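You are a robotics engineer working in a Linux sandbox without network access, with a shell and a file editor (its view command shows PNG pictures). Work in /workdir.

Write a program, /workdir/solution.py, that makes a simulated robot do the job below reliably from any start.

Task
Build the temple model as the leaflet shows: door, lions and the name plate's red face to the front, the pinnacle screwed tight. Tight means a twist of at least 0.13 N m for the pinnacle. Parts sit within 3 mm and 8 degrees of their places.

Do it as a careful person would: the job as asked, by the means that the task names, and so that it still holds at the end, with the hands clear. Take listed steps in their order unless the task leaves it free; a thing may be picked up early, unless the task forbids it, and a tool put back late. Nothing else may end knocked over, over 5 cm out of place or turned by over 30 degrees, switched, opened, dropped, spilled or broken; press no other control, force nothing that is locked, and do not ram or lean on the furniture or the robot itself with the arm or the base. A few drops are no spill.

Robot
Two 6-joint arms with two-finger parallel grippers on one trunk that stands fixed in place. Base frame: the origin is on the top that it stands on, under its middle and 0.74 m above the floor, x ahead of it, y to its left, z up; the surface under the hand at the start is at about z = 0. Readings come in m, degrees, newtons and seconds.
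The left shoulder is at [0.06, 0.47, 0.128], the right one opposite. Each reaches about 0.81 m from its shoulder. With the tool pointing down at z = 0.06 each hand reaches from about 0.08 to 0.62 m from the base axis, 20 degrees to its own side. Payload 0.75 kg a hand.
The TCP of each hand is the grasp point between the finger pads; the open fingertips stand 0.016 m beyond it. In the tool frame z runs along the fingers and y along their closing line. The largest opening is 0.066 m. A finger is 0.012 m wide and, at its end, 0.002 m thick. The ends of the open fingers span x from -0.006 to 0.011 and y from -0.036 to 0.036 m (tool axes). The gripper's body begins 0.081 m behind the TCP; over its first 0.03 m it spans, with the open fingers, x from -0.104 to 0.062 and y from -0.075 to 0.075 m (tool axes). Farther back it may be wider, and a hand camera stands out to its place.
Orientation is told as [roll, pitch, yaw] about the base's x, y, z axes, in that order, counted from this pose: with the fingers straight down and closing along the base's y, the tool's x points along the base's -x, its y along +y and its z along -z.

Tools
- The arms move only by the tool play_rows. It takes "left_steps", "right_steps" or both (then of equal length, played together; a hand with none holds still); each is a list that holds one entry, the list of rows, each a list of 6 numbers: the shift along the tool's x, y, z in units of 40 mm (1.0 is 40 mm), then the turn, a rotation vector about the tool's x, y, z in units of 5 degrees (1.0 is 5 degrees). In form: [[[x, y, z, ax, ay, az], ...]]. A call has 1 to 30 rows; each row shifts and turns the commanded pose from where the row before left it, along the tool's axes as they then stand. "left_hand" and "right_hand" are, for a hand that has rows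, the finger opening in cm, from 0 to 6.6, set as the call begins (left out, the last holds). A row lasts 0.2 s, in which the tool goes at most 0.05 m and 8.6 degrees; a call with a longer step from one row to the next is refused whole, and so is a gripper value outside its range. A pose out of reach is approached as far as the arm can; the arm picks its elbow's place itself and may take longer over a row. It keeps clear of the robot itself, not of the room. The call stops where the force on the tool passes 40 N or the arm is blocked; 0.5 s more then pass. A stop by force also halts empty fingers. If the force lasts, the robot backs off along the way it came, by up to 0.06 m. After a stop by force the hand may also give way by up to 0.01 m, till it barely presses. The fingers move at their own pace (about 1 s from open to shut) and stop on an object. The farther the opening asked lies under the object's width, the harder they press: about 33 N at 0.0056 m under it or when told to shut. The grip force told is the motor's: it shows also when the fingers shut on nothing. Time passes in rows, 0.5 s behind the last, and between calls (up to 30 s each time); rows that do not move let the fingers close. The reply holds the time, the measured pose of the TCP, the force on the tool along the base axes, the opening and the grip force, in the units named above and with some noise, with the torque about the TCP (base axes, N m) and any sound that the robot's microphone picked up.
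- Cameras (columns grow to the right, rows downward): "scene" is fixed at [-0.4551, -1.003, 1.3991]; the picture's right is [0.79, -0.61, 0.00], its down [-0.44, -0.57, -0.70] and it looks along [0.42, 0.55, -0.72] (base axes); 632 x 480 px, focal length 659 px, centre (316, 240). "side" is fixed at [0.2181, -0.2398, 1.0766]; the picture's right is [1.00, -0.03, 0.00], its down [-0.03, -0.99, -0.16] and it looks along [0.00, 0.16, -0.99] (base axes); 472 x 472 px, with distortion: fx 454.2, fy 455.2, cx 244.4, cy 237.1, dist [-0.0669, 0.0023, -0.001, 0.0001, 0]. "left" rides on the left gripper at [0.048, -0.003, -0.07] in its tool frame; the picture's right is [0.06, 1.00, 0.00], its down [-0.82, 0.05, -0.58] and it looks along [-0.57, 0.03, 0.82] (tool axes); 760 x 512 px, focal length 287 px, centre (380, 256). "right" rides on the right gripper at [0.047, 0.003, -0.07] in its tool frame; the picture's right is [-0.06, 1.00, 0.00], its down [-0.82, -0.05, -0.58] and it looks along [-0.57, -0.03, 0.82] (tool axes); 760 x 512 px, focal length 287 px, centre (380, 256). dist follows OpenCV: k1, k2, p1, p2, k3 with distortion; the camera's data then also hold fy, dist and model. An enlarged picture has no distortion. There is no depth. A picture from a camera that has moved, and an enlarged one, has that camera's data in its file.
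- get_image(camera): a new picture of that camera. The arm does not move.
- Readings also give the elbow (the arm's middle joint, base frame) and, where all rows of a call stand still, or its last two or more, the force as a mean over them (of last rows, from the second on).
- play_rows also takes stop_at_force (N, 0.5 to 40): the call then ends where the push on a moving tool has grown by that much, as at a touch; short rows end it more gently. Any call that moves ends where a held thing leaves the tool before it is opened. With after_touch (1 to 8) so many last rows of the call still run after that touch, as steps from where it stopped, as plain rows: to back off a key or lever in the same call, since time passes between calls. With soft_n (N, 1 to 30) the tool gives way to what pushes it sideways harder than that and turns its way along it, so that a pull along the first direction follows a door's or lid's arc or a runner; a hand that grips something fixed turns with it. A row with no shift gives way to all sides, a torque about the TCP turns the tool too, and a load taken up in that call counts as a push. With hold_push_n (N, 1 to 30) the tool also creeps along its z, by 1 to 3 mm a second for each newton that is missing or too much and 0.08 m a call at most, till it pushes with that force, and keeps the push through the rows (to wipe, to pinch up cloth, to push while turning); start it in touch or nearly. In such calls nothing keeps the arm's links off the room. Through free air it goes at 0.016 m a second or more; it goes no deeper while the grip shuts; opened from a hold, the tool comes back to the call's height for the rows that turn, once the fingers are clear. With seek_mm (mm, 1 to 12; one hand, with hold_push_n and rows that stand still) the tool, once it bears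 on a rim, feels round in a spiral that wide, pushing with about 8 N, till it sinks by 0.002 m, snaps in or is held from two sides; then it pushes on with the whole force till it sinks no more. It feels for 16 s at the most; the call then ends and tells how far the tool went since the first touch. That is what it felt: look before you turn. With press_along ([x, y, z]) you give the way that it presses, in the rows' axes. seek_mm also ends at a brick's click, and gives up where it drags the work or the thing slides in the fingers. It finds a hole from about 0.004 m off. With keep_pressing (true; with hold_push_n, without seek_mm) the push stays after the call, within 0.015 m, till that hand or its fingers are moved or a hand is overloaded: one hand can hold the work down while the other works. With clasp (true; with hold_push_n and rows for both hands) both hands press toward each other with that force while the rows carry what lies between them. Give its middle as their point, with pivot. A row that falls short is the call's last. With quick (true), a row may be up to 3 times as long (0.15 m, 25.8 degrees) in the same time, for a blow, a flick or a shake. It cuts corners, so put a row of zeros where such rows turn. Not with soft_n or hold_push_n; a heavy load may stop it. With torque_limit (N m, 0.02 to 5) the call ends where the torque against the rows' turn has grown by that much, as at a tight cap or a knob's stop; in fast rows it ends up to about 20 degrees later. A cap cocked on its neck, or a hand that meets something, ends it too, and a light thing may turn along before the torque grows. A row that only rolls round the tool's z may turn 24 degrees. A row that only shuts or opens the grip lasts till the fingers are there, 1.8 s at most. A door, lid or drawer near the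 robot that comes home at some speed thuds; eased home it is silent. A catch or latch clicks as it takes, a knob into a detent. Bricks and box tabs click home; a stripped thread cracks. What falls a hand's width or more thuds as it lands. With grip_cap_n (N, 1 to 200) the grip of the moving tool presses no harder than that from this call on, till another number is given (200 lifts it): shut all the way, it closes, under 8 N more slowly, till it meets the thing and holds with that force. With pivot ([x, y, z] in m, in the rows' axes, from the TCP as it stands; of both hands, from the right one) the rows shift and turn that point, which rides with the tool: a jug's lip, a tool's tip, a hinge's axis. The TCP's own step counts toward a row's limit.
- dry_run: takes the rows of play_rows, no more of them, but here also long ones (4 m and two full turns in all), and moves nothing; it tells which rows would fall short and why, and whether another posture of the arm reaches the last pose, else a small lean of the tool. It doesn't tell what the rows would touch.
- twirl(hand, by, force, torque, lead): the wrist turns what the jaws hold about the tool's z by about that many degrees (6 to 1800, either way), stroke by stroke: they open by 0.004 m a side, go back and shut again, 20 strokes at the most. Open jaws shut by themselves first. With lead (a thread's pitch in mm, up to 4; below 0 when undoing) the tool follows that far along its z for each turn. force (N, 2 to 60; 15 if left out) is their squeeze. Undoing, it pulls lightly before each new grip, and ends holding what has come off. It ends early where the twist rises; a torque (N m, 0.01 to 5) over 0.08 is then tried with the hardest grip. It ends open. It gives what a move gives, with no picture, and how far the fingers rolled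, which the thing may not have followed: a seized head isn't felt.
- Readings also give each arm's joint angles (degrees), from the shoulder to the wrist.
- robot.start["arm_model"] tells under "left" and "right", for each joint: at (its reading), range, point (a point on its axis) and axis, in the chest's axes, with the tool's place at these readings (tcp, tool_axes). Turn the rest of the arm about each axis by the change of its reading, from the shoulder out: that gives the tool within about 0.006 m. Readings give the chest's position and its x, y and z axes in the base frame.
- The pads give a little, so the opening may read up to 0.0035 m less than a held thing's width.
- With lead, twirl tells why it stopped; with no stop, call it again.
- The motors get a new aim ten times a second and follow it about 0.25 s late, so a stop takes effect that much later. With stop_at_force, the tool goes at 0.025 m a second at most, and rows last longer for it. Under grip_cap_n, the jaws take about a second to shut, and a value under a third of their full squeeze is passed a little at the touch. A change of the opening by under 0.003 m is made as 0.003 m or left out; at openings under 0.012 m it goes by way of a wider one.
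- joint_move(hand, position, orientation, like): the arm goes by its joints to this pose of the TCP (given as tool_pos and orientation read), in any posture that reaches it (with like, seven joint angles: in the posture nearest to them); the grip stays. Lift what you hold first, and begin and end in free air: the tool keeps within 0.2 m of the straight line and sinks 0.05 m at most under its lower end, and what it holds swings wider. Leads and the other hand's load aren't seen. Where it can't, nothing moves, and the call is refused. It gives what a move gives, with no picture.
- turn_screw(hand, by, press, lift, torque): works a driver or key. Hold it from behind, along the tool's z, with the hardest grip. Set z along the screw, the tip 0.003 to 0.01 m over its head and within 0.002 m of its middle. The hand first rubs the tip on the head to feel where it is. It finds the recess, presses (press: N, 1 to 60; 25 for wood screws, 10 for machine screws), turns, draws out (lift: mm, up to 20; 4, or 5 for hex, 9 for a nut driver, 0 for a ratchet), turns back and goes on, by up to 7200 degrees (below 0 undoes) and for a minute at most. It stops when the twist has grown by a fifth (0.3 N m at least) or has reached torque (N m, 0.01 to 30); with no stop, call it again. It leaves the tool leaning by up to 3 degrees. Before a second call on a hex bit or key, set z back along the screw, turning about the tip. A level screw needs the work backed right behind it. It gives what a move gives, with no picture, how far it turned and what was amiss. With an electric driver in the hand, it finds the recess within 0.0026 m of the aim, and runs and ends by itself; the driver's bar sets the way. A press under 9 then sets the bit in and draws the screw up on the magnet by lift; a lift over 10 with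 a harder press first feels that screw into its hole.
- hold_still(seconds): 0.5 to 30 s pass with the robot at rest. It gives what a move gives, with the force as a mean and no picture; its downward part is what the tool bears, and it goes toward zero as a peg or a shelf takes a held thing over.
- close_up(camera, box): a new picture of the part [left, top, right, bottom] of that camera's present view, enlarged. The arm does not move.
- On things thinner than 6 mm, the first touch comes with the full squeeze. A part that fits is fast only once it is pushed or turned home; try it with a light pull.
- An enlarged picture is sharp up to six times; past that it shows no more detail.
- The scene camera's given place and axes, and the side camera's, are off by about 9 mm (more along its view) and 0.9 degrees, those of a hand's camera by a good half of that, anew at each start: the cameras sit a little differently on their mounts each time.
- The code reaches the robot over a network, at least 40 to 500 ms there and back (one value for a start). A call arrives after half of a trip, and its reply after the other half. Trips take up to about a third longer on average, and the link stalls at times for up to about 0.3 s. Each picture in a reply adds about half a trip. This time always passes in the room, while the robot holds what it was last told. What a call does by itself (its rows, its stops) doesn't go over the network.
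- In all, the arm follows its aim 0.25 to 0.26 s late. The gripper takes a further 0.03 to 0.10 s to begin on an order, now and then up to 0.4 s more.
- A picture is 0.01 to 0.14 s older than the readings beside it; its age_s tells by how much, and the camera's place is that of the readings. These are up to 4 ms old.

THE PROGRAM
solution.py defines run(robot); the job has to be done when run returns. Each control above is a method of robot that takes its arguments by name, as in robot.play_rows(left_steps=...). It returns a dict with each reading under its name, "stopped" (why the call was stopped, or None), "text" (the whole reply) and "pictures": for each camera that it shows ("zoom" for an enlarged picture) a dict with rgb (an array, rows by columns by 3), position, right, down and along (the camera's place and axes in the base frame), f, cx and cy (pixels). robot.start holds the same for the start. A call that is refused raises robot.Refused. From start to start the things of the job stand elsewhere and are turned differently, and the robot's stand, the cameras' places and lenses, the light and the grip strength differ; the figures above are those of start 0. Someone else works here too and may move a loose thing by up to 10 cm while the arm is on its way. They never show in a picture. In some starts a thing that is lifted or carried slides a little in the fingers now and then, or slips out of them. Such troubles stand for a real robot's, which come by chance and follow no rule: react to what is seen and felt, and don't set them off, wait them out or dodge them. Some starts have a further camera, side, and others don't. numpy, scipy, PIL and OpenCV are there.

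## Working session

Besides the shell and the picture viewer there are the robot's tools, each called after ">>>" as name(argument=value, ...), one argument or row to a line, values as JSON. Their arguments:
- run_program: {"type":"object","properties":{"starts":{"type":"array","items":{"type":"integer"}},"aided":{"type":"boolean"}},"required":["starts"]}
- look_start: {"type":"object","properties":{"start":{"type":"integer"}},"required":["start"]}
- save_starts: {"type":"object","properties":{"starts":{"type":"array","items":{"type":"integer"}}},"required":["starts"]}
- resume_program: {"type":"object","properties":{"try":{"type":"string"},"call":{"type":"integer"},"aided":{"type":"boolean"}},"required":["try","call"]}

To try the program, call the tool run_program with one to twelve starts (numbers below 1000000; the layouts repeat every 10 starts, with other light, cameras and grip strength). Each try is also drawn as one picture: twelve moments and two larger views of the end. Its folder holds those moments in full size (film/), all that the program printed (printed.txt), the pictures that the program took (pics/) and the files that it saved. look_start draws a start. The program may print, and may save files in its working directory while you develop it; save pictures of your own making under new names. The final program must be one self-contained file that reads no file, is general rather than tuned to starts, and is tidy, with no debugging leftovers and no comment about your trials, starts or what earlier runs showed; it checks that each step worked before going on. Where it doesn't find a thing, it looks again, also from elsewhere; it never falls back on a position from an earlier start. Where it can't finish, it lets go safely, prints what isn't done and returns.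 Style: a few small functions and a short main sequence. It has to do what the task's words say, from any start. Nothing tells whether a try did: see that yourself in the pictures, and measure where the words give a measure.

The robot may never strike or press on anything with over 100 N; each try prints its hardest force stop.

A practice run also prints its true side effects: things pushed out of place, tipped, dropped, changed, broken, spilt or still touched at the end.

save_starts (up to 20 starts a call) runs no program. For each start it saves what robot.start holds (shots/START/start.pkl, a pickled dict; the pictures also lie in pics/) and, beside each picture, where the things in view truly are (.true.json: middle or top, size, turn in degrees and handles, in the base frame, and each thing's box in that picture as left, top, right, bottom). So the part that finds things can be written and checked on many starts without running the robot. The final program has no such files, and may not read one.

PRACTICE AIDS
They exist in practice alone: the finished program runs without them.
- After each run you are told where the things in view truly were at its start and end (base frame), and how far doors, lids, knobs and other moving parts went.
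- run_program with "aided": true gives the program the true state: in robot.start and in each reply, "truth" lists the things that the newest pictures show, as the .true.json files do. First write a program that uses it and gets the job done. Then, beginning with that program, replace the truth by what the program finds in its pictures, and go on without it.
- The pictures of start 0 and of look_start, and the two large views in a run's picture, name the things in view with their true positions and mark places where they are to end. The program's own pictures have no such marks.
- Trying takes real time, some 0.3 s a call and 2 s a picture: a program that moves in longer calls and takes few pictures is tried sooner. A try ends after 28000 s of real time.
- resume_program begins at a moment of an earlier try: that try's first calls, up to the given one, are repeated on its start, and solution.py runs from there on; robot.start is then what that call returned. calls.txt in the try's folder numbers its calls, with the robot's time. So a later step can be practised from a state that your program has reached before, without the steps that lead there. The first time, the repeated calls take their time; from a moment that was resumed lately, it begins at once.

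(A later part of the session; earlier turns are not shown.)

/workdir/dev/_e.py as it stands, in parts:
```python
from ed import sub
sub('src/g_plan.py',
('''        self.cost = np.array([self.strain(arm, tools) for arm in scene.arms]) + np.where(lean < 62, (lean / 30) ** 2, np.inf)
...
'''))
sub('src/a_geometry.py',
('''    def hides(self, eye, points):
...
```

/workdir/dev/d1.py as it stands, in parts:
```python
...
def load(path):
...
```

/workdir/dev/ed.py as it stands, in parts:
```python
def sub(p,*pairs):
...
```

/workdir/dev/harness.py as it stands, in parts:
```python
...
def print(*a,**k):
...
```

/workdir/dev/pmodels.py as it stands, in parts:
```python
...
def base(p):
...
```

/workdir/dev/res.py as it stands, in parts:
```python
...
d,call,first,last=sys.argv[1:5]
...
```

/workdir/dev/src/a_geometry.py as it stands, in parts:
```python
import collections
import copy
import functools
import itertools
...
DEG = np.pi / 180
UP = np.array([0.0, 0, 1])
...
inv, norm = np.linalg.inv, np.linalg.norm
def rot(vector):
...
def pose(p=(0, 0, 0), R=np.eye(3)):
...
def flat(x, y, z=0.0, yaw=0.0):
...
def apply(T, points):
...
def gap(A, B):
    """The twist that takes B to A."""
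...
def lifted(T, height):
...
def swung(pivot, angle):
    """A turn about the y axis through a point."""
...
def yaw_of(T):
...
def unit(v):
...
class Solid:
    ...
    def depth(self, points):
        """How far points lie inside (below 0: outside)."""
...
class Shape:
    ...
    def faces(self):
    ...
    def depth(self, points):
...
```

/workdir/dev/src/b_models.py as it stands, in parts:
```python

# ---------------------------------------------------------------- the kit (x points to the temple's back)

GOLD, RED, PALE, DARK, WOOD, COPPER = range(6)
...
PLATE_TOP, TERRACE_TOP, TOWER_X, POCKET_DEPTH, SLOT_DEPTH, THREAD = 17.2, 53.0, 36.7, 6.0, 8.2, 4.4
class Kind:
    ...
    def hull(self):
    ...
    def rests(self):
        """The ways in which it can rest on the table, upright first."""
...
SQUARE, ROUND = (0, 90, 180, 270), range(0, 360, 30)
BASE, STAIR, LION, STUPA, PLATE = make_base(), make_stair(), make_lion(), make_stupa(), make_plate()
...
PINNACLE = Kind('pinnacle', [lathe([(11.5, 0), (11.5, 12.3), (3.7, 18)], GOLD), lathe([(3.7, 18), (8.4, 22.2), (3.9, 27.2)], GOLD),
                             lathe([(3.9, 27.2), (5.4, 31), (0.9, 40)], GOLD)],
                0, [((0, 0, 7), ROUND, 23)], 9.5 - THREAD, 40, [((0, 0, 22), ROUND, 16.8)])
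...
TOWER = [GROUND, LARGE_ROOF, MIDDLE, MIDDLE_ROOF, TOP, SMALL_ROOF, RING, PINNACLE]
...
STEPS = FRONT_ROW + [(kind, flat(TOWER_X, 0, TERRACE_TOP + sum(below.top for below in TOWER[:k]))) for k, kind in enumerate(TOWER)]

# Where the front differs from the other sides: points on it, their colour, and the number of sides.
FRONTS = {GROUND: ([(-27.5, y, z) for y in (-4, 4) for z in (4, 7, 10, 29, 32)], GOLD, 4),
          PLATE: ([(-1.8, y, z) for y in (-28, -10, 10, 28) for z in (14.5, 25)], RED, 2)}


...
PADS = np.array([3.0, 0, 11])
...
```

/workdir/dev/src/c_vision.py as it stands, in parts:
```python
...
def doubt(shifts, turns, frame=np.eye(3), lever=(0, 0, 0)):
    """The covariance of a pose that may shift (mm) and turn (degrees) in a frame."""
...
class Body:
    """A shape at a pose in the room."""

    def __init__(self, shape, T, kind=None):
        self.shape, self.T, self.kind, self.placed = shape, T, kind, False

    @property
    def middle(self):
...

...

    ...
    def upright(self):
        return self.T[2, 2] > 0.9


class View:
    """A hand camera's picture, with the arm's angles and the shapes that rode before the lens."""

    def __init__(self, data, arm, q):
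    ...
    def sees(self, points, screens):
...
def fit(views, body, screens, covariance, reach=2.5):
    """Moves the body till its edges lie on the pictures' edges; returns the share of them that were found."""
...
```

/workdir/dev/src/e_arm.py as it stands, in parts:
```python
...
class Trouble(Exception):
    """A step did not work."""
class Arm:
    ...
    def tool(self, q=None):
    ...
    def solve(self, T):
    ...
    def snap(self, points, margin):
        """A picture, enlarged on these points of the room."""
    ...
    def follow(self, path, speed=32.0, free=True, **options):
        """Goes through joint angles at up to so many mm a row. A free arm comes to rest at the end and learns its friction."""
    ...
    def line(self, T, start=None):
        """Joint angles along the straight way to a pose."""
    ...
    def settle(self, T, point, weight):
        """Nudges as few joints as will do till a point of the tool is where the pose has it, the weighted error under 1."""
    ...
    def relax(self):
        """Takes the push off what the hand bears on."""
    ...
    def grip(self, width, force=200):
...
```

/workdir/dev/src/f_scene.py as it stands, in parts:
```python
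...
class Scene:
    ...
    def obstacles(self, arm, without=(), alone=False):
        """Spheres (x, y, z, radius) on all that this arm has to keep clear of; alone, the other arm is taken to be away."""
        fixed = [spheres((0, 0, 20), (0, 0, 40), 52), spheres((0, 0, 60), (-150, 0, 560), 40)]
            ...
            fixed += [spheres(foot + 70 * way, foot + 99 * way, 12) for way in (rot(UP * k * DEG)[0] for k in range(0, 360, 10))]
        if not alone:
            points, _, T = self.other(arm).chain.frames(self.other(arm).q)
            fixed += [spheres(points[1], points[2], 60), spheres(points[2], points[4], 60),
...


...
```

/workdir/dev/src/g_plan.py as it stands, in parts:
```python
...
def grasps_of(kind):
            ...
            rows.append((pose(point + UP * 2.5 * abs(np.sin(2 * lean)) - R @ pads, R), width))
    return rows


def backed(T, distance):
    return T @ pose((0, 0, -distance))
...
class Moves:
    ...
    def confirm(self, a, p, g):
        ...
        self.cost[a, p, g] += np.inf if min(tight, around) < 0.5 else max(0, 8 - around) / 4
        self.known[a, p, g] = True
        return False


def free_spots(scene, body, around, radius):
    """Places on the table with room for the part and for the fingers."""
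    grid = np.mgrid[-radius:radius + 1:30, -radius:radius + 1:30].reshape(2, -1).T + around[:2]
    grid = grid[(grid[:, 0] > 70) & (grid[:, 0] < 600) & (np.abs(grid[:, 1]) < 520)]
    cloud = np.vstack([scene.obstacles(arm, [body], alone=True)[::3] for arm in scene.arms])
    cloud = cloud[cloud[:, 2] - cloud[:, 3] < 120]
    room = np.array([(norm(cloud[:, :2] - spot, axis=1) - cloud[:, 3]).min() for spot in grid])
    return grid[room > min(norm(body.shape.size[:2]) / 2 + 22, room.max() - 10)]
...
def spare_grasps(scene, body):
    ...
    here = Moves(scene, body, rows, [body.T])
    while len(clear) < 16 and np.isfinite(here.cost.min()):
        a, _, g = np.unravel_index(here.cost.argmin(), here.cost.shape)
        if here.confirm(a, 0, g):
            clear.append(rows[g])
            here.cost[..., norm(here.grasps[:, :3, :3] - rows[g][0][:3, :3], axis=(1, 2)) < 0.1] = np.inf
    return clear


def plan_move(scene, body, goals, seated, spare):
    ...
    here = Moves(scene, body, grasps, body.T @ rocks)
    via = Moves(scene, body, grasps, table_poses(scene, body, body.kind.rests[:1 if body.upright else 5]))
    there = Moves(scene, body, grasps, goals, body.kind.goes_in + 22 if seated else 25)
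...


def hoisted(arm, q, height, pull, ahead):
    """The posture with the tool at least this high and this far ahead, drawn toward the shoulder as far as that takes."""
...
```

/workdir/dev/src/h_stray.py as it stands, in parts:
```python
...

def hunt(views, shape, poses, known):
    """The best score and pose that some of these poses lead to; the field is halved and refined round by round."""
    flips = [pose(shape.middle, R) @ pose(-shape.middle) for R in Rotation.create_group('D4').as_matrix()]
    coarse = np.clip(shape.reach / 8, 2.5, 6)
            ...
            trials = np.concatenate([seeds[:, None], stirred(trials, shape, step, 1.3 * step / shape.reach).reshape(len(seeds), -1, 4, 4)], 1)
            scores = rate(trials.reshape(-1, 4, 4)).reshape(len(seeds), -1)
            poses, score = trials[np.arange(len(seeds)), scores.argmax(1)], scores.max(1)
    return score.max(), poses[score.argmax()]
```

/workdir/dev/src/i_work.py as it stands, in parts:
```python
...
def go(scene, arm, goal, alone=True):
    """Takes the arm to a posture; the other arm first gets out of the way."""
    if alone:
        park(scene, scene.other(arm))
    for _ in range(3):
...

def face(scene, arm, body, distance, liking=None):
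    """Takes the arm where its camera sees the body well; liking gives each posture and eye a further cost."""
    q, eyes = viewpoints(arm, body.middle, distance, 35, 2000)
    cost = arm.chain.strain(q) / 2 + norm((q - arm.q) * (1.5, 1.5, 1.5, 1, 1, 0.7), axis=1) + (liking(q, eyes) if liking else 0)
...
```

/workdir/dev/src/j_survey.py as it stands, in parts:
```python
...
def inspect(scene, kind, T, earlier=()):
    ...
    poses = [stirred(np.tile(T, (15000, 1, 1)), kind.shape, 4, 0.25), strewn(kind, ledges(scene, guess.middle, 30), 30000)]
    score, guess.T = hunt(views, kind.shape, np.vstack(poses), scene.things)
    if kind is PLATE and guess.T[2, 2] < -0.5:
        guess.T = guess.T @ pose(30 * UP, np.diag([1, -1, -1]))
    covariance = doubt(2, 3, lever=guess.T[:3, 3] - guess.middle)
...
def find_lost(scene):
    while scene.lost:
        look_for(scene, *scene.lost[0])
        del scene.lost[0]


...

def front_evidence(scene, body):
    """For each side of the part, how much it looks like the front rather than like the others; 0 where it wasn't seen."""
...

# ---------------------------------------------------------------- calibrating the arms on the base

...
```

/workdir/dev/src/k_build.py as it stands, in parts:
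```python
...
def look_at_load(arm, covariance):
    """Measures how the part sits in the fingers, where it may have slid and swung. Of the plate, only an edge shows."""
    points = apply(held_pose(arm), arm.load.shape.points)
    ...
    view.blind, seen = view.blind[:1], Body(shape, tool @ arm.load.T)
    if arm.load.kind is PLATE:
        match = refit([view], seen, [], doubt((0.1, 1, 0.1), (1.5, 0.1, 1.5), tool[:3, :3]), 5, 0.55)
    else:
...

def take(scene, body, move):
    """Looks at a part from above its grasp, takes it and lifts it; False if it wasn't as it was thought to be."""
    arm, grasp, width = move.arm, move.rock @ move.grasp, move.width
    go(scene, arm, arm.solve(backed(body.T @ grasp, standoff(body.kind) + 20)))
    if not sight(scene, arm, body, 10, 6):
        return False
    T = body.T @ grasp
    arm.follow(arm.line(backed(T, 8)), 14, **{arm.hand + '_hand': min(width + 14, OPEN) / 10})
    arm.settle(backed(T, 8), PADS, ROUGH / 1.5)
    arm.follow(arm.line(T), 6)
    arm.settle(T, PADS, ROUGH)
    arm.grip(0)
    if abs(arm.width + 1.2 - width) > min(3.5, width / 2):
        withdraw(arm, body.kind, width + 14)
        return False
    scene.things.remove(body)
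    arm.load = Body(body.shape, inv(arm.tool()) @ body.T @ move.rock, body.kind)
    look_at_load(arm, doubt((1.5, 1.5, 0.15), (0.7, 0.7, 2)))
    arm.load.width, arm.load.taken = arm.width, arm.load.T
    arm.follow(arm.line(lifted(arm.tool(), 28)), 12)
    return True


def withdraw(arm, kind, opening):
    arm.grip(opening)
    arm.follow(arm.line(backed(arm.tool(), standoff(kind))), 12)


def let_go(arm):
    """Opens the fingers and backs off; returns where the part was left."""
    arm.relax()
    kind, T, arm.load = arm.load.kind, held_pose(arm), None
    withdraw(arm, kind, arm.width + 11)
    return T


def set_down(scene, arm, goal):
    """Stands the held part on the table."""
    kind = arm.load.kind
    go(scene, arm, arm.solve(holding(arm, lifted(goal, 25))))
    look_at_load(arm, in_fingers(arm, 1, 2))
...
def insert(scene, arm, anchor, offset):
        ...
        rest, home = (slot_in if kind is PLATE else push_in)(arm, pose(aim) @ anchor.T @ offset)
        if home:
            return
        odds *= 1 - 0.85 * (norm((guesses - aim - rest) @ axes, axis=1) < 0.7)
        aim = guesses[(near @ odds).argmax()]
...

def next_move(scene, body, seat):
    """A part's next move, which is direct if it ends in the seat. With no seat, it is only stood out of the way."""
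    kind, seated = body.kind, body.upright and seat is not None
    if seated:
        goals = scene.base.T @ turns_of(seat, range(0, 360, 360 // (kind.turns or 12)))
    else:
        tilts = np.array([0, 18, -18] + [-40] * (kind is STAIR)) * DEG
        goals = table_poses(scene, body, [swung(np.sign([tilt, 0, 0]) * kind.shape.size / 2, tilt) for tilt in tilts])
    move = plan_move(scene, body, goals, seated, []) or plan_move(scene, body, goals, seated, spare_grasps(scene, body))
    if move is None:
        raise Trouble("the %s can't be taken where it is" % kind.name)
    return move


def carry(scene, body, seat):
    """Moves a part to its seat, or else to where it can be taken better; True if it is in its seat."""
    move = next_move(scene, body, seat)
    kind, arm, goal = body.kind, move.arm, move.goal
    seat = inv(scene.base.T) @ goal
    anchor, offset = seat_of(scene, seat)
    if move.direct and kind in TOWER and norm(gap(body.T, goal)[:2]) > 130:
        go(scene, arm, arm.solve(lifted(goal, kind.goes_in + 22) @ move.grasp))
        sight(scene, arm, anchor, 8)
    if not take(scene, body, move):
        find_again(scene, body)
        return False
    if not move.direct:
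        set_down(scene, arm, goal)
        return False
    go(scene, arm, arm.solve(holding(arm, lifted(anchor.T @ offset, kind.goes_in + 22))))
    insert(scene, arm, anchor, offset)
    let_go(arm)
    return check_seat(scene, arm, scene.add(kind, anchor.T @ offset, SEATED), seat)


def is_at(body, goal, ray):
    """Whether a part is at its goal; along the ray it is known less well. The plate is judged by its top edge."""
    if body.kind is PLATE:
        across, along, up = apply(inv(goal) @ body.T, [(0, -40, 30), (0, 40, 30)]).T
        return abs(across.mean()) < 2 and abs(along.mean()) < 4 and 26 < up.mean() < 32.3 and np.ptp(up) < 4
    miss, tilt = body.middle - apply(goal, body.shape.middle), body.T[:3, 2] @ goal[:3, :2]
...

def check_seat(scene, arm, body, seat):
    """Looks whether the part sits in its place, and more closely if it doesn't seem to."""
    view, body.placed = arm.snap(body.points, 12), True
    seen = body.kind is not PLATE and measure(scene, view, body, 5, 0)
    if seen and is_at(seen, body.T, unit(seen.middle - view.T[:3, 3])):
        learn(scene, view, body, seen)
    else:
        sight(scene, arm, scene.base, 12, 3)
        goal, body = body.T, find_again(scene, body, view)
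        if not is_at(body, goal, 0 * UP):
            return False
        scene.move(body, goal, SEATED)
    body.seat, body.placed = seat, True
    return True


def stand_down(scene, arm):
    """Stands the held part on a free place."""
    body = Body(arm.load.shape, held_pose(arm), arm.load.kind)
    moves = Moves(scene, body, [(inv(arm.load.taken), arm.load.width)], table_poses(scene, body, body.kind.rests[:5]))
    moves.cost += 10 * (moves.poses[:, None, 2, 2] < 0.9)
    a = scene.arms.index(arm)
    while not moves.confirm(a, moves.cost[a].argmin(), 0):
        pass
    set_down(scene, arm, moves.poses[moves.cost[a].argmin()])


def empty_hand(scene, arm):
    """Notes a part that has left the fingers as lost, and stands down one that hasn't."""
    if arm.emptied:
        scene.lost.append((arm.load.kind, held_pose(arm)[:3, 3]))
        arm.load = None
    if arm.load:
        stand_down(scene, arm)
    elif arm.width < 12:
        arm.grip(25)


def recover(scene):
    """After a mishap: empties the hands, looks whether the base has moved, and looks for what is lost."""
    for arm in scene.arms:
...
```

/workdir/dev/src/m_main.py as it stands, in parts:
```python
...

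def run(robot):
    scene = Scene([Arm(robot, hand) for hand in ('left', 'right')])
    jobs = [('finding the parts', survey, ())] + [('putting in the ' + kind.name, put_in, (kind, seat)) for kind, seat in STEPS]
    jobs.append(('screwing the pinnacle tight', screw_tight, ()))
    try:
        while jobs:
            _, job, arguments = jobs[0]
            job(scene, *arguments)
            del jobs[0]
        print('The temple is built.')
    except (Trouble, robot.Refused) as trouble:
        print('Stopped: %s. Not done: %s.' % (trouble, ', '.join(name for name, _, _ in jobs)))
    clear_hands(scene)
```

```bash
cd /workdir/dev && export OMP_NUM_THREADS=1 OPENBLAS_NUM_THREADS=1 && python - <<'E'
from ed import sub
def between(p,a,b,new):
    s=open(p).read(); i=s.index(a); j=s.index(b,i) if b else len(s); open(p,'w').write(s[:i]+new+s[j:])
sub('src/b_models.py',("points on it, their colour, and the number of sides.","points on it, their colour, and the turns that leave the shape alike."),
("GOLD, 4),\n","GOLD, [flat(0, 0, 0, a * DEG) for a in SQUARE]),\n"),
("for z in (14.5, 25)], RED, 2)}","for z in (14.5, 25)], RED,\n                  [pose(UP * (15 - 15 * z), np.diag([x, x * z, z])) for z in (1, -1) for x in (1, -1)])}"))
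sub('src/c_vision.py',("""        return self.T[2, 2] > 0.9
""","""        return self.T[2, 2] > 0.9

    @property
    def lies_flat(self):
        return self.kind is PLATE and abs(self.T[2, 0]) > 0.55
"""))
sub('src/f_scene.py',("alone, the other arm is taken to be away.","alone, an empty other arm is taken to be away."),("        if not alone:\n","        if self.other(arm).load or not alone:\n"))
sub('src/i_work.py',("the other arm first gets out of the way.","the other arm, if it is empty, first gets out of the way."),("    if alone:\n","    if alone and not scene.other(arm).load:\n"),
("def face(scene, arm, body, distance, liking=None):","def face(scene, arm, body, distance, liking=None, lowest=35):"),("distance, 35, 2000)","distance, lowest, 2000)"))
sub('src/g_plan.py',("body.kind.rests[:1 if body.upright else 5]","body.kind.rests[:1 if seated else 5]"),
("""        self.known[a, p, g] = True
        return False
""","""        self.known[a, p, g] = True
        return False

    def best(self):
        \"\"\"The arm, pose and grasp of least cost, or None.\"\"\"
        while np.isfinite(self.cost.min()):
            index = np.unravel_index(self.cost.argmin(), self.cost.shape)
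            if self.confirm(*index):
                return index
        return None
"""),
("""    while len(clear) < 16 and np.isfinite(here.cost.min()):
        a, _, g = np.unravel_index(here.cost.argmin(), here.cost.shape)
        if here.confirm(a, 0, g):
            clear.append(rows[g])
            here.cost[..., norm(here.grasps[:, :3, :3] - rows[g][0][:3, :3], axis=(1, 2)) < 0.1] = np.inf
""","""    for _, _, g in itertools.islice(iter(here.best, None), 16):
        clear.append(rows[g])
        here.cost[..., norm(here.grasps[:, :3, :3] - rows[g][0][:3, :3], axis=(1, 2)) < 0.1] = np.inf
"""),
("def hoisted(",'''def plan_pinch(scene, body):
    """A move that takes the plate, which lies flat, by its long edges and near one end."""
    grasps = []
    for side, end, angle, lean in itertools.product((1, -1), (26, -26), (0, 180), np.arange(-32, 33, 8) * DEG):
        R = np.array([[0, 0, side], [side, 0, 0], [0, 1, 0]]) @ rot(UP * angle * DEG) @ DOWN @ rot([0, lean, 0])
        grasps.append((pose((side * (0.7 + 7 * abs(np.sin(lean))), end, 15) - R @ (PADS + 5 * UP), R), 30))
    best = Moves(scene, body, grasps, [body.T]).best()
    return best and Move(scene.arms[best[0]], np.eye(4), *grasps[best[2]], None, False)


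def plan_hand_over(scene, giver, seat):
    """A pose in the air at which each hand leans toward its own side, and the move that takes the plate from there."""
    a, held, plate = scene.arms.index(giver), inv(giver.load.T), Body(PLATE.shape, seat, PLATE)
    poses = table_poses(scene, plate, [lifted(swung(0 * UP, tilt * DEG), 120) for tilt in (45, -45)])
    poses = [T for T in poses if (T @ held)[1, 2] * np.sign(giver.chain.shoulder[1]) < -0.4]
    grasps = [(T, width) for T, width in grasps_of(PLATE) if (np.sign(held[1, 3]) * T[1, 2:] * (1, -1) >= (0, 25)).all()]
    there, offered = Moves(scene, plate, grasps, [seat], 30), Moves(scene, plate, [(held, 30)], poses)
    taken = Moves(scene, plate, grasps, poses)
    while True:
        total = offered.cost[a] + taken.cost[1 - a] + there.cost[1 - a]
        p, g = np.unravel_index(total.argmin(), total.shape)
        if np.isinf(total[p, g]):
            raise Trouble("the name plate can't be handed over")
        if there.confirm(1 - a, 0, g) and offered.confirm(a, p, 0) and taken.confirm(1 - a, p, g):
            return poses[p], Move(scene.other(giver), np.eye(4), *grasps[g], seat, True)


def hoisted('''))
sub('src/g_plan.py',("""    return rows


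def backed""","""    return rows


def backed"""))
sub('src/h_stray.py',("def hunt(",'''def sunk(kind, poses, known):
    """Whether, in each pose, the part would reach into the table or into a thing that stands higher than the pockets."""
    tips = np.unique(kind.hull.points[(BEARINGS[::8] @ kind.hull.points.T).argmax(1)], axis=0)
    tips = tips + 4 * unit(kind.shape.middle - tips)
    points = (tips @ poses[:, :3, :3].transpose(0, 2, 1) + poses[:, None, :3, 3]).reshape(-1, 3) + 2.5 * UP
    inside = points[:, 2] < 0
    for body in known:
        near = np.flatnonzero((points[:, 2] > PLATE_TOP) & (norm(points - body.middle, axis=1) < body.shape.reach))
        inside[near] |= body.shape.depth(apply(inv(body.T), points[near])) > 0
    return inside.reshape(len(poses), -1).any(1)


def hunt('''),("def hunt(views, shape, poses, known):","def hunt(views, kind, poses, known):"),
("    flips = [pose","    shape = kind.shape\n    flips = [pose"),
("""            scores = rate(trials.reshape(-1, 4, 4)).reshape(len(seeds), -1)
""","""            scores = (rate(trials.reshape(-1, 4, 4)) - 0.3 * sunk(kind, trials.reshape(-1, 4, 4), known)).reshape(len(seeds), -1)
"""))
sub('src/j_survey.py',("hunt(views, kind.shape,","hunt(views, kind,"),("guess.T[2, 2] < -0.5:\n        guess.T = guess.T @ pose(30 * UP, np.diag([1, -1, -1]))","guess.T[2, 2] < -0.5:\n        guess.T = guess.T @ FRONTS[PLATE][2][2]"))
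between('src/j_survey.py','def front_evidence','# ------------------------------------------------------'+'---------- calibrating','''def front_evidence(scene, body, turns):
    """For each turn of the part, how much its front looks like the front rather than like another side; 0 if it wasn't seen."""
    points, colour, _ = FRONTS[body.kind]
    sums = np.zeros((len(turns), 2))
    for view in body.views:
        seen = Body(body.shape, body.T)
        if not view.sees(body.middle[None], view.blind)[0] or fit([view], seen, scene.around(body), doubt(2, 1)) < 0.35:
            continue
        window = Window(view, seen.points, 0.5, ())
        for k, T in enumerate(seen.T @ turns):
            where, slant = apply(T, points), unit(view.T[:3, 3] - seen.middle) @ -T[:3, 0]
            if slant > 0.4 and view.sees(where, scene.around(body)).all():
                sums[k] += slant * window.read(window.colours, colour, where, np.zeros((1, 3)))[:, 0]
    return (sums[:, 0] - 0.33 * sums[:, 1]) / (sums[:, 1] + 0.1)


def find_front(scene, body):
    """Turns the body in the scene so that its front is the marked side; looks at more sides till that is plain."""
    turns = np.array([turn for turn in FRONTS[body.kind][2] if turn[2, 2] > 0 or body.lies_flat])
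    for attempt in range(6):
        evidence = front_evidence(scene, body, turns)
        best, second = (-evidence).argsort()[:2]
        if evidence[best] - evidence[second] > 0.17:
            return scene.move(body, body.T @ turns[best], inv(body.prior))
        outward = -(body.T @ turns[[best, second]])[:, :3, 0]
        arm = [arm for arm in by_nearness(scene, body.middle) if not arm.load][-(attempt % 3 == 2)]
        if face(scene, arm, body, 150, lambda q, eyes: -15 * np.minimum(0.65, (unit(eyes - body.middle) @ outward.T).max(1)),
                0 if body.lies_flat else 35):
            body.views.append(arm.snap(body.points, 20))
    raise Trouble("the front of the %s can't be made out" % body.kind.name)


''')
p='src/k_build.py'
sub(p,("Of the plate, only an edge shows.","Of a thin part, only an edge shows."),("    if arm.load.kind is PLATE:\n        match","    if arm.width < 5:\n        match"))
between(p,'def take(','def withdraw','''def take(scene, body, move):
    """Looks at a part from above its grasp and shuts the fingers on it; False if it wasn't as it was thought to be."""
    arm, grasp, width = move.arm, move.rock @ move.grasp, move.width
    go(scene, arm, arm.solve(backed(body.T @ grasp, standoff(body.kind) + 20)))
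    if not sight(scene, arm, body, 10, 6):
        return False
    T = body.T @ grasp
    arm.follow(arm.line(backed(T, 8)), 14, **{arm.hand + '_hand': min(width + 14, OPEN) / 10})
    arm.settle(backed(T, 8), PADS, ROUGH / 1.5)
    if body.kind is PLATE and width > 5:
        arm.follow(arm.line(lifted(T, -5)), 5, free=False)
        arm.relax()
    else:
        arm.follow(arm.line(T), 6)
        arm.settle(T, PADS, ROUGH)
    arm.grip(0)
    if abs(arm.width + 1.2 - width) > min(3.5, width / 2):
        withdraw(arm, body.kind, width + 14)
        return False
    arm.load = Body(body.shape, inv(arm.tool()) @ body.T @ move.rock, body.kind)
    look_at_load(arm, doubt((1.5, 1.5, 0.15), (0.7, 0.7, 2)))
    arm.load.width, arm.load.taken = arm.width, arm.load.T
    return True


def pick_up(scene, body, move):
    if not take(scene, body, move):
        find_again(scene, body)
        return False
    scene.things.remove(body)
    move.arm.follow(move.arm.line(lifted(move.arm.tool(), 28)), 12)
    return True


@contextlib.contextmanager
def held_out(scene, arm, T):
    """Holds the plate out at a pose, where for a while it is one of the things that the other hand looks at."""
    go(scene, arm, arm.solve(holding(arm, T)))
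    look_at_load(arm, in_fingers(arm, 1, 2))
    view = arm.snap(apply(held_pose(arm), PLATE.shape.points), 12)
    view.blind = view.blind[:1]
    body = scene.add(PLATE, held_pose(arm), doubt(3, 2), [view])
    try:
        yield body
    finally:
        scene.things.remove(body)


def hand_over(scene, giver, goal):
    """Makes out the plate's front and top, and gives it to the other hand, which takes it by its faces."""
    with held_out(scene, giver, plan_hand_over(scene, giver, goal)[0]) as body:
        find_front(scene, body)
        giver.load.T = giver.load.taken = inv(giver.tool()) @ body.T
    T, move = plan_hand_over(scene, giver, goal)
    with held_out(scene, giver, T) as body:
        if not take(scene, body, move):
            raise Trouble('the other hand has missed the name plate')
    let_go(giver)
    return move


''')
sub('src/a_geometry.py',("import copy\n","import contextlib\nimport copy\n"))
sub(p,("""        if home:
            return
""","""        if home or kind is PINNACLE and (rest[2] < -ENTERED or abs(arm.width - arm.load.width) > 1.2):
            return
"""))
between(p,'def next_move','def is_at','''def next_move(scene, body, seat):
    """A part's next move, which is direct if it ends in the seat. With no seat, it is only stood out of the way."""
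    kind, seated = body.kind, seat is not None and (body.upright or body.kind is PLATE)
    if seated:
        goals = scene.base.T @ turns_of(seat, range(0, 360, 360 // (kind.turns or 12)))
    else:
        tilts = np.array([0, 18, -18] + [-40] * (kind is STAIR)) * DEG
        goals = table_poses(scene, body, [swung(np.sign([tilt, 0, 0]) * kind.shape.size / 2, tilt) for tilt in tilts])
    if body.lies_flat:
        move = plan_pinch(scene, body)
    else:
        move = plan_move(scene, body, goals, seated, []) or plan_move(scene, body, goals, seated, spare_grasps(scene, body))
    if move is None:
        raise Trouble("the %s can't be taken where it is" % kind.name)
    return move


def carry(scene, body, seat):
    """Moves a part to its seat, or else to where it can be taken better."""
    kind = body.kind
    if kind in FRONTS and (body.upright or kind is PLATE) and not body.lies_flat:
        find_front(scene, body)
    move = next_move(scene, body, seat)
    if move.direct and kind in TOWER and norm(gap(body.T, move.goal)[:2]) > 130:
        go(scene, move.arm, move.arm.solve(lifted(move.goal, kind.goes_in + 22) @ move.grasp))
        sight(scene, move.arm, seat_of(scene, seat)[0], 8)
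    if not pick_up(scene, body, move):
        return
    if body.lies_flat:
        move = hand_over(scene, move.arm, scene.base.T @ seat)
    if not move.direct:
        return set_down(scene, move.arm, move.goal)
    turn = round(yaw_of(inv(scene.base.T) @ move.goal) / DEG / 30) * 30
    arm, seat = move.arm, turns_of(seat, [turn])[0]
    anchor, offset = seat_of(scene, seat)
    go(scene, arm, arm.solve(holding(arm, lifted(anchor.T @ offset, kind.goes_in + 22))))
    insert(scene, arm, anchor, offset)
    let_go(arm)
    check_seat(scene, arm, scene.add(kind, anchor.T @ offset, SEATED), seat)


''')
between(p,'def check_seat',None,'''def check_seat(scene, arm, body, seat):
    """Looks whether the part sits in its place, and more closely if it doesn't seem to."""
    view, body.seat = arm.snap(body.points, 12), seat
    seen = body.kind is not PLATE and measure(scene, view, body, 5, 0)
    if seen and is_at(seen, body.T, unit(seen.middle - view.T[:3, 3])):
        learn(scene, view, body, seen)
        return True
    sight(scene, arm, scene.base, 12, 3)
    goal, body = body.T, find_again(scene, body, view)
    if is_at(body, goal, 0 * UP):
        scene.move(body, goal, SEATED)
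        body.seat = seat
    return body.placed


def review(scene):
    """Looks whether the parts that a falling one may have hit are still in their seats."""
    for body in sorted([body for body in scene.things if body.placed and body.kind is not STAIR], key=lambda body: -body.T[2, 3]):
        arm = by_nearness(scene, body.middle)[0]
        covered_up = body.kind in TOWER and any(other.placed and other.T[2, 3] > body.T[2, 3] for other in scene.things)
        if not covered_up and face(scene, arm, body, 105 + body.shape.reach):
            check_seat(scene, arm, body, body.seat)


def stand_down(scene, arm):
    """Leaves the held part on a free place, upright if it can."""
    body = Body(arm.load.shape, held_pose(arm), arm.load.kind)
    poses = np.array(table_poses(scene, body, body.kind.rests[:5]))
    moves = Moves(scene, body, [(inv(arm.load.taken), arm.load.width)], lifted(poses, 3))
    moves.cost += 10 * (poses[:, None, 2, 2] < 0.9)
    moves.cost[scene.arms.index(scene.other(arm))] = np.inf
    best = moves.best()
    if best is None:
        raise Trouble('there is no room to leave the %s' % body.kind.name)
    set_down(scene, arm, poses[best[1]])


def on_rod(scene, kind, T, height):
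    """Whether this is the pinnacle, on the rod or up to so high over it. Once it is on, it would lift the top storey along."""
    miss = gap(T, scene.base.T @ STEPS[-1][1])
    return kind is PINNACLE and T[2, 2] > 0.95 and norm(miss[:2]) < 5 and miss[2] < height


def empty_hand(scene, arm):
    """Notes a part that has left the fingers as lost, and stands down one that hasn't."""
    if arm.emptied or arm.load and on_rod(scene, arm.load.kind, held_pose(arm), 35):
        scene.lost.append((arm.load.kind, held_pose(arm)[:3, 3]))
        arm.load = None
    if arm.load:
        stand_down(scene, arm)
    elif arm.width < 25:
        arm.grip(33)


def recover(scene):
    """After a mishap: empties the hands, looks whether the base has moved, for what is lost, and at what it may have hit."""
    for arm in scene.arms:
        empty_hand(scene, arm)
    arm = by_nearness(scene, scene.base.middle)[0]
    if face(scene, arm, scene.base, 210):
        sight(scene, arm, scene.base, 25, 9)
    falls = [near for _, near in scene.lost] + [body.middle for body in find_lost(scene)]
    if any(norm((near - scene.base.middle)[:2]) < 170 for near in falls):
        review(scene)


def steps_left(scene):
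    filled = [body.seat[:3, 3] for body in scene.things if body.placed]
    return [(kind, seat) for kind, seat in STEPS if all(norm(seat[:3, 3] - place) > 1 for place in filled)]


def advance(scene):
    """One move toward the first step that isn't done; other loose parts that lie on the base are taken off first."""
    kind, seat = steps_left(scene)[0]
    loose = [body for body in scene.things if body.kind.grips and not body.placed]
    part = min((body for body in loose if body.kind is kind), key=lambda body: norm(body.middle - apply(scene.base.T, seat[:3, 3])))
    strays = [body for body in loose if body is not part and body.kind is not PLATE
              and (np.abs(apply(inv(scene.base.T), body.middle)[:2]) < BASE.shape.size[:2] / 2).all()]
    if on_rod(scene, kind, part.T, 4):
        scene.move(part, scene.base.T @ seat, SEATED)
        part.seat = seat
    elif strays:
        carry(scene, strays[0], None)
    else:
        carry(scene, part, seat)


def assemble(scene):
    """Fills the seats in the leaflet's order, taking stock after each mishap, till a step has had too many tries."""
    tries, upset = collections.Counter(), False
    while steps_left(scene):
        step = len(STEPS) - len(steps_left(scene))
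        tries[step] += 1
        if tries[step] > 16:
            raise Trouble("the %s can't be got into its place" % steps_left(scene)[0][0].name)
        try:
            (recover if upset else advance)(scene)
            upset = False
        except Trouble as trouble:
            print(trouble)
            upset = True
''')
sub('src/c_vision.py',("""        self.shape, self.T, self.kind, self.placed = shape, T, kind, False
""","""        self.shape, self.T, self.kind, self.seat = shape, T, kind, None

    @property
    def placed(self):
        return self.seat is not None
"""),("    \"\"\"A shape at a pose in the room.\"\"\"","    \"\"\"A shape at a pose in the room. A part that is built in has a seat, which is its pose in the base's frame.\"\"\""))
sub('src/j_survey.py',("""    while scene.lost:
        look_for(scene, *scene.lost[0])
        del scene.lost[0]
""","""    found = []
    while scene.lost:
        found.append(look_for(scene, *scene.lost[0]))
        del scene.lost[0]
    return found
"""))
between('src/m_main.py','def run(robot)',None,'''def run(robot):
    scene = Scene([Arm(robot, hand) for hand in ('left', 'right')])
    try:
        survey(scene)
        assemble(scene)
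        screw_tight(scene)
        print('The temple is built.')
    except (Trouble, robot.Refused) as trouble:
        left = ['putting in the ' + kind.name for kind, _ in steps_left(scene)] + ['screwing the pinnacle tight']
        print('Stopped: %s. Not done: %s.' % (trouble, ', '.join(left)))
    clear_hands(scene)
''')
E
grep -n "\.placed *=\|placed =" src/*.py; grep -n "hunt\|plan_move\|front_evidence" harness.py | cut -c1-80
```

```text
43:wrap(globals(),'front_evidence',lambda r,n,s,b:log(' front',b.kind.name,r))
45:wrap(globals(),'plan_move',lambda r,n,s,b,*a:log('PLAN',b.kind.name,b.T[:3,3]
96:def _hunted(r,n,views,shape,poses,known):
97:    kind=next(k for k in KINDS if k.shape is shape); who=sys._getframe(2).f_c
98:    log('  hunt',who,kind.name,len(views),f'{r[0]:.2f}',*desc(kind,r[1]))
99:wrap(globals(),'hunt',_hunted)
101:    views,H,known=LAST['hunt']; H=LAST.pop('T',H); PIC[0]+=1
```

```bash
cd /workdir/dev; ls; wc -l src/*.py; cat build.py; cat harness.py
```

```text
__pycache__
_e.py
a1.py
a2.py
a3.py
build.py
c1.py
cal.pkl
cal_20.pkl
cal_21.pkl
cal_22.pkl
cal_23.pkl
cal_25.pkl
cal_26.pkl
cal_27.pkl
cal_28.pkl
cal_29.pkl
cases.py
col.pkl
d1.py
drop_test.py
drops.py
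e1.py
e2.py
ed.py
err.pkl
err2.pkl
f1.py
fake.py
h1.py
h2.py
h3.py
harness.py
kin.py
lg.sh
lib.py
log.txt
m.png
m2.png
m3.py
m_scene.png
main_dev.py
measure.py
measure2.py
mont.py
o1.txt
o2.txt
old
p1.py
p2.py
params.json
pics.py
pl1.py
plate_test.py
plot.py
pmodels.py
res.py
s1.py
s2.py
s3.py
s4.py
s5.py
s6.py
show.py
src
st1.py
sum5.py
summ.py
survey.py
t1.py
w2.py
why.py
   185 src/a_geometry.py
   158 src/b_models.py
   174 src/c_vision.py
    79 src/d_kin.py
   196 src/e_arm.py
   129 src/f_scene.py
   204 src/g_plan.py
   139 src/h_search.py
   121 src/h_stray.py
    81 src/i_work.py
   275 src/j_survey.py
   388 src/k_build.py
   100 src/l_screw.py
    25 src/m_main.py
  2254 total
import glob
open('/workdir/solution.py','w').write('"""Builds the temple model: finds the parts with the hand cameras, sets them in and screws the pinnacle tight."""\n'+''.join(open(f).read() for f in sorted(glob.glob('/workdir/dev/src/*.py'))))
# dev harness: logging, overlays, checkpoints.  exec'd after lib
import builtins
LOGF=open('log.txt','w'); N=[0]; T0=time.time(); NOW=[0]; PIC=[0]; U6=np.array([1,1,1,DEG,DEG,DEG])
def log(*a):
    print(f'[{N[0]} t={NOW[0]:.0f} r={time.time()-T0:.0f}]',*a,file=LOGF,flush=True)
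class Counted:
    def __init__(s,r): s._r=r; s.start=r.start; s.Refused=r.Refused; s.truth={}
    def __getattr__(s,n):
        if n.startswith('_'): raise AttributeError(n)
        def call(**k):
            N[0]+=1
            try: r=getattr(s._r,n)(**k)
            except s.Refused as e: log('REFUSED',n,e); raise
            NOW[0]=r.get('t',NOW[0])
            if r.get('stopped'): log('STOPPED',n,r['stopped'])
            if 'truth' in r: s.truth=r['truth']
            t=r.get('text','')
            for line in t.split('\n'):
                if any(w in line.lower() for w in('sound','heard','thud','click','crack')): log('TEXT',line)
            if n=='twirl' or k.get('seek_mm'): log('TEXT',t)
            return r
        return call
def wrap(owner,name,after):
    f=getattr(owner,name) if isinstance(owner,type) else owner[name]
    def g(*a,**k):
        n=N[0]; r=f(*a,**k); after(r,N[0]-n,*a,**k); return r
    setattr(owner,name,g) if isinstance(owner,type) else owner.__setitem__(name,g)
SAVE=[True]; KINDS=[BASE,STAIR,LION,STUPA,PLATE,*TOWER,BLOCK,LEAFLET]
def kname(body): return next((k.name for k in KINDS if k.shape is body.shape),'tips').replace(' ','_')
LAST={}
_refit=refit
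def refit(views,body,screens,cov,*a):
    T=body.T; m=_refit(views,body,screens,cov,*a); view=views[0]
    if sys._getframe(1).f_code.co_name=='inspect': LAST.update(m=m,T=body.T)
    elif SAVE[0]:
        PIC[0]+=1; name=kname(body); who=sys._getframe(1).f_code.co_name
        log(f'  fit {PIC[0]} {who} {name} {view.arm.hand} m={m:.2f}'+(f" s={LAST.pop('s'):.2f}" if 's' in LAST else ''),gap(body.T,T)/U6)
        cv2.imwrite(f'fit_{PIC[0]:03d}_{name}.jpg',draw(view,[body],screens,5)[...,::-1],[1,88])
    return m
wrap(globals(),'search',lambda r,n,*a,**k:LAST.update(s=r[0]))
wrap(globals(),'measure',lambda r,n,s,v,b,*a:log('  measure',kname(b),None if r is None else gap(r.T,b.T)/U6))
wrap(globals(),'find',lambda r,n,s,v,k,*a:log(' find',k.name,round(r[0],2),None if r[1] is None else (r[1][:3,3].round(),round(yaw_of(r[1])/DEG),round(np.arccos(min(1,r[1][2,2]))/DEG))))
wrap(globals(),'front_evidence',lambda r,n,s,b:log(' front',b.kind.name,r))
wrap(globals(),'calibrate',lambda r,n,s,a:log('CAL',a.hand,a.errors[:6]/DEG,a.errors[12:18]/U6,s.base.T[:3,3],yaw_of(s.base.T)/DEG))
wrap(globals(),'plan_move',lambda r,n,s,b,*a:log('PLAN',b.kind.name,b.T[:3,3].round(),r and (r.arm.hand,'lean',round(np.arccos(-(b.T@r.grasp)[2,2])/DEG),round(np.arccos(-(r.goal@r.grasp)[2,2])/DEG),'rock',round(rotvec(r.rock[:3,:3])[1]/DEG),r.grasp[:3,3].round(),r.goal[:3,3].round(),r.direct)))
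wrap(globals(),'insert',lambda r,n,s,a,an,o:log(' down',gap(held_pose(a),an.T@o)/U6,a.reply[a.hand+'_wrist_force']))
wrap(globals(),'check_seat',lambda r,n,s,a,b,g:log('SEAT',b.kind.name,r,tru(*[k for k in NAMES if NAMES[k] is b.kind],robot=a.robot)))
wrap(globals(),'is_at',lambda r,n,b,g,ray:log('  is_at',r,b.middle-apply(g,b.shape.middle),b.T[:3,2]@g[:3,:2]/DEG,apply(inv(g)@b.T,(0,0,30)) if b.kind is PLATE else ''))
wrap(Scene,'move',lambda r,n,s,b,T,c:sys._getframe(2).f_code.co_name=='sight' and log('  MOVED',b.kind.name,T[:3,3],yaw_of(T)/DEG))
wrap(Arm,'settle',lambda r,n,a,T,p,tol:(n or not r) and log('  settle',r,n,gap(T@pose(p),a.tool()@pose(p))/U6))
wrap(Arm,'grip',lambda r,n,a,w,*x,**k:log('  grip',round(w,1),'->',a.width,a.reply[a.hand+'_grasp_force']))
wrap(globals(),'rub',lambda r,n,a,*p:log(' rub',gap(held_pose(a),p[-1])/U6,a.width))
wrap(globals(),'enter',lambda r,n,a,*x,**k:log(' enter',r,'F',a.reply[a.hand+'_wrist_force']))
wrap(globals(),'go',lambda r,n,s,a,q,*x,**k:log('  go',a.hand,n,a.tool()[:3,3].round()))
wrap(globals(),'wind',lambda r,n,s,t:log(' wind',r,s.lean,np.array(t[-n:]),gap(s.arm.tool()@pose(PINCH),pose(s.point))[:3],tru('pinnacle','small roof',robot=s.arm.robot)))
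def tru(*names,robot): return [(t['name'][:5],t['centre'],t['yaw'],t['tilt']) for t in robot.truth if t['name'] in names]
def print(*a,**k):
    if k: return builtins.print(*a,**k)
    log('PRINT',*a); builtins.print(*a)
class Pk(pickle.Pickler):
    def persistent_id(s,o):
        if isinstance(o,Counted): return ('robot',0)
        if isinstance(o,View) and not hasattr(o,'saving'):
            if not hasattr(o,'file'):
                o.file=os.path.abspath(f'view_{id(o)}.png'); cv2.imwrite(o.file,o.rgb)
            return ('view',(o.file,o.f,o.centre,o.size,o.q,o.arm.hand,o.riders))
        for i,k in enumerate(KINDS):
            if o is k: return ('kind',i)
            if o is k.shape: return ('shape',i)
    def reducer_override(s,o):
        if isinstance(o,type) and globals().get(o.__name__) is o and o.__module__ in(__name__,'builtins','lib'): return (eval,('__import__("builtins").DEVNS["%s"]'%o.__name__,))
        return NotImplemented
import builtins; builtins.DEVNS=globals()
def checkpoint(obj,tag=''):
    with open(f'ck_{N[0]}.pkl','wb') as f: Pk(f).dump(obj)
    log('CHECKPOINT',N[0],tag)
def restore(path,robot):
    class Up(pickle.Unpickler):
        def persistent_load(s,p):
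            if p[0]=='view':
                if p[1][0] not in vs:
                    v=vs[p[1][0]]=View.__new__(View); v.file,v.f,v.centre,v.size,v.q,v.arm,v.riders=p[1]; v.rgb=cv2.imread(v.file)
                return vs[p[1][0]]
            return robot if p[0]=='robot' else (KINDS+[LEAFLET])[p[1]] if p[0]=="kind" else (KINDS+[LEAFLET])[p[1]].shape
    vs={}; N[0]=int(path.split('_')[-1][:-4]); S=Up(open(path,'rb')).load()
    for v in vs.values(): v.arm=S.arms[v.arm=='right']; v.refresh()
    return S
NAMES={'temple base':BASE,'stair':STAIR,'guardian lion':LION,'little stupa':STUPA,'name plate':PLATE,'slotted block':BLOCK,'leaflet':LEAFLET,**{k.name:k for k in TOWER}}
def truthT(t):
    k=NAMES[t['name']]
    return flat(t['centre'][0]*1000,t['centre'][1]*1000,5*(k is PLATE),(t['yaw']+90)*DEG)
def _lost(r,n,scene,kind,near):
    log('LOOKED_FOR',kind.name,near.round(),'found',r.T[:3,3].round(),round(yaw_of(r.T)/DEG),round(np.arccos(min(1,r.T[2,2]))/DEG),'truth',tru(*[k for k in NAMES if NAMES[k] is kind],robot=scene.arms[0].robot))
wrap(globals(),'look_for',_lost)
def desc(kind,T): return apply(T,kind.shape.middle).round(1),round(yaw_of(T)/DEG),round(np.arccos(np.clip(T[2,2],-1,1))/DEG)
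def _hunted(r,n,views,shape,poses,known):
    kind=next(k for k in KINDS if k.shape is shape); who=sys._getframe(2).f_code.co_name; LAST['hunt']=views,r[1],known
    log('  hunt',who,kind.name,len(views),f'{r[0]:.2f}',*desc(kind,r[1]))
wrap(globals(),'hunt',_hunted)
def _insp(r,n,scene,kind,T,*a):
    views,H,known=LAST['hunt']; H=LAST.pop('T',H); PIC[0]+=1
    log(' INSPECT',PIC[0],kind.name,bool(r),f"m={LAST.pop('m',0):.2f}",*desc(kind,H),'truth',tru(*[k for k in NAMES if NAMES[k] is kind],robot=scene.arms[0].robot))
    for i,v in enumerate(views): cv2.imwrite(f'fit_{PIC[0]:03d}_insp{i}.jpg',draw(v,[Body(kind.shape,H)],[b for b in known if b is not r],5)[...,::-1],[1,88])
wrap(globals(),'inspect',_insp)
_lal=look_at_load
def look_at_load(arm,cov):
    T=held_pose(arm); _lal(arm,cov); d=gap(held_pose(arm),T)/U6
    log('  LOAD' if np.abs(d).max()<2 else '  SLID',arm.load.kind.name,d)
PLAYS=[]; _play=Arm.play
def _p(a,aims,**k):
    q0,aim0=a.q,a.aim; r=_play(a,aims,**k); f=sys._getframe(1)
    rec=dict(n=N[0],hand=a.hand,who=f.f_code.co_name,free=f.f_locals.get('free'),q0=q0,aim0=aim0,aims=np.array(aims),q=a.q,ok=r,load=a.load and a.load.kind.name,lev=a.chain.levers(a.q))
    with open('plays.pkl','ab') as o: pickle.dump(rec,o)
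    extra=[l for l in a.reply['text'].split('\n') if not l.startswith(('t:','left_','right_','chest','truth'))]
    if extra and extra!=LAST.get('extra') and 'all' not in extra[0][:40]: log('EXTRA',str(extra)[:300])
    LAST['extra']=extra
    return r
Arm.play=_p
_lal2=look_at_load
def look_at_load(arm,cov):
    T=arm.load.T; _snap=arm.snap; got=[]
    arm.snap=lambda *a:got.append(_snap(*a)) or got[0]
    try: _lal2(arm,cov)
    finally: del arm.snap
    v=got[0]; cv2.imwrite(f'load_{N[0]}.jpg',v.rgb,[1,97])
    with open('loads.pkl','ab') as o: pickle.dump(dict(n=N[0],kind=arm.load.kind.name,f=v.f,centre=v.centre,cam=v.T,tool=arm.tool(v.q),width=arm.width,before=T,after=arm.load.T,cov=cov,table=arm.table,truth=[t for t in arm.robot.truth if NAMES.get(t['name']) is arm.load.kind]),o)
```

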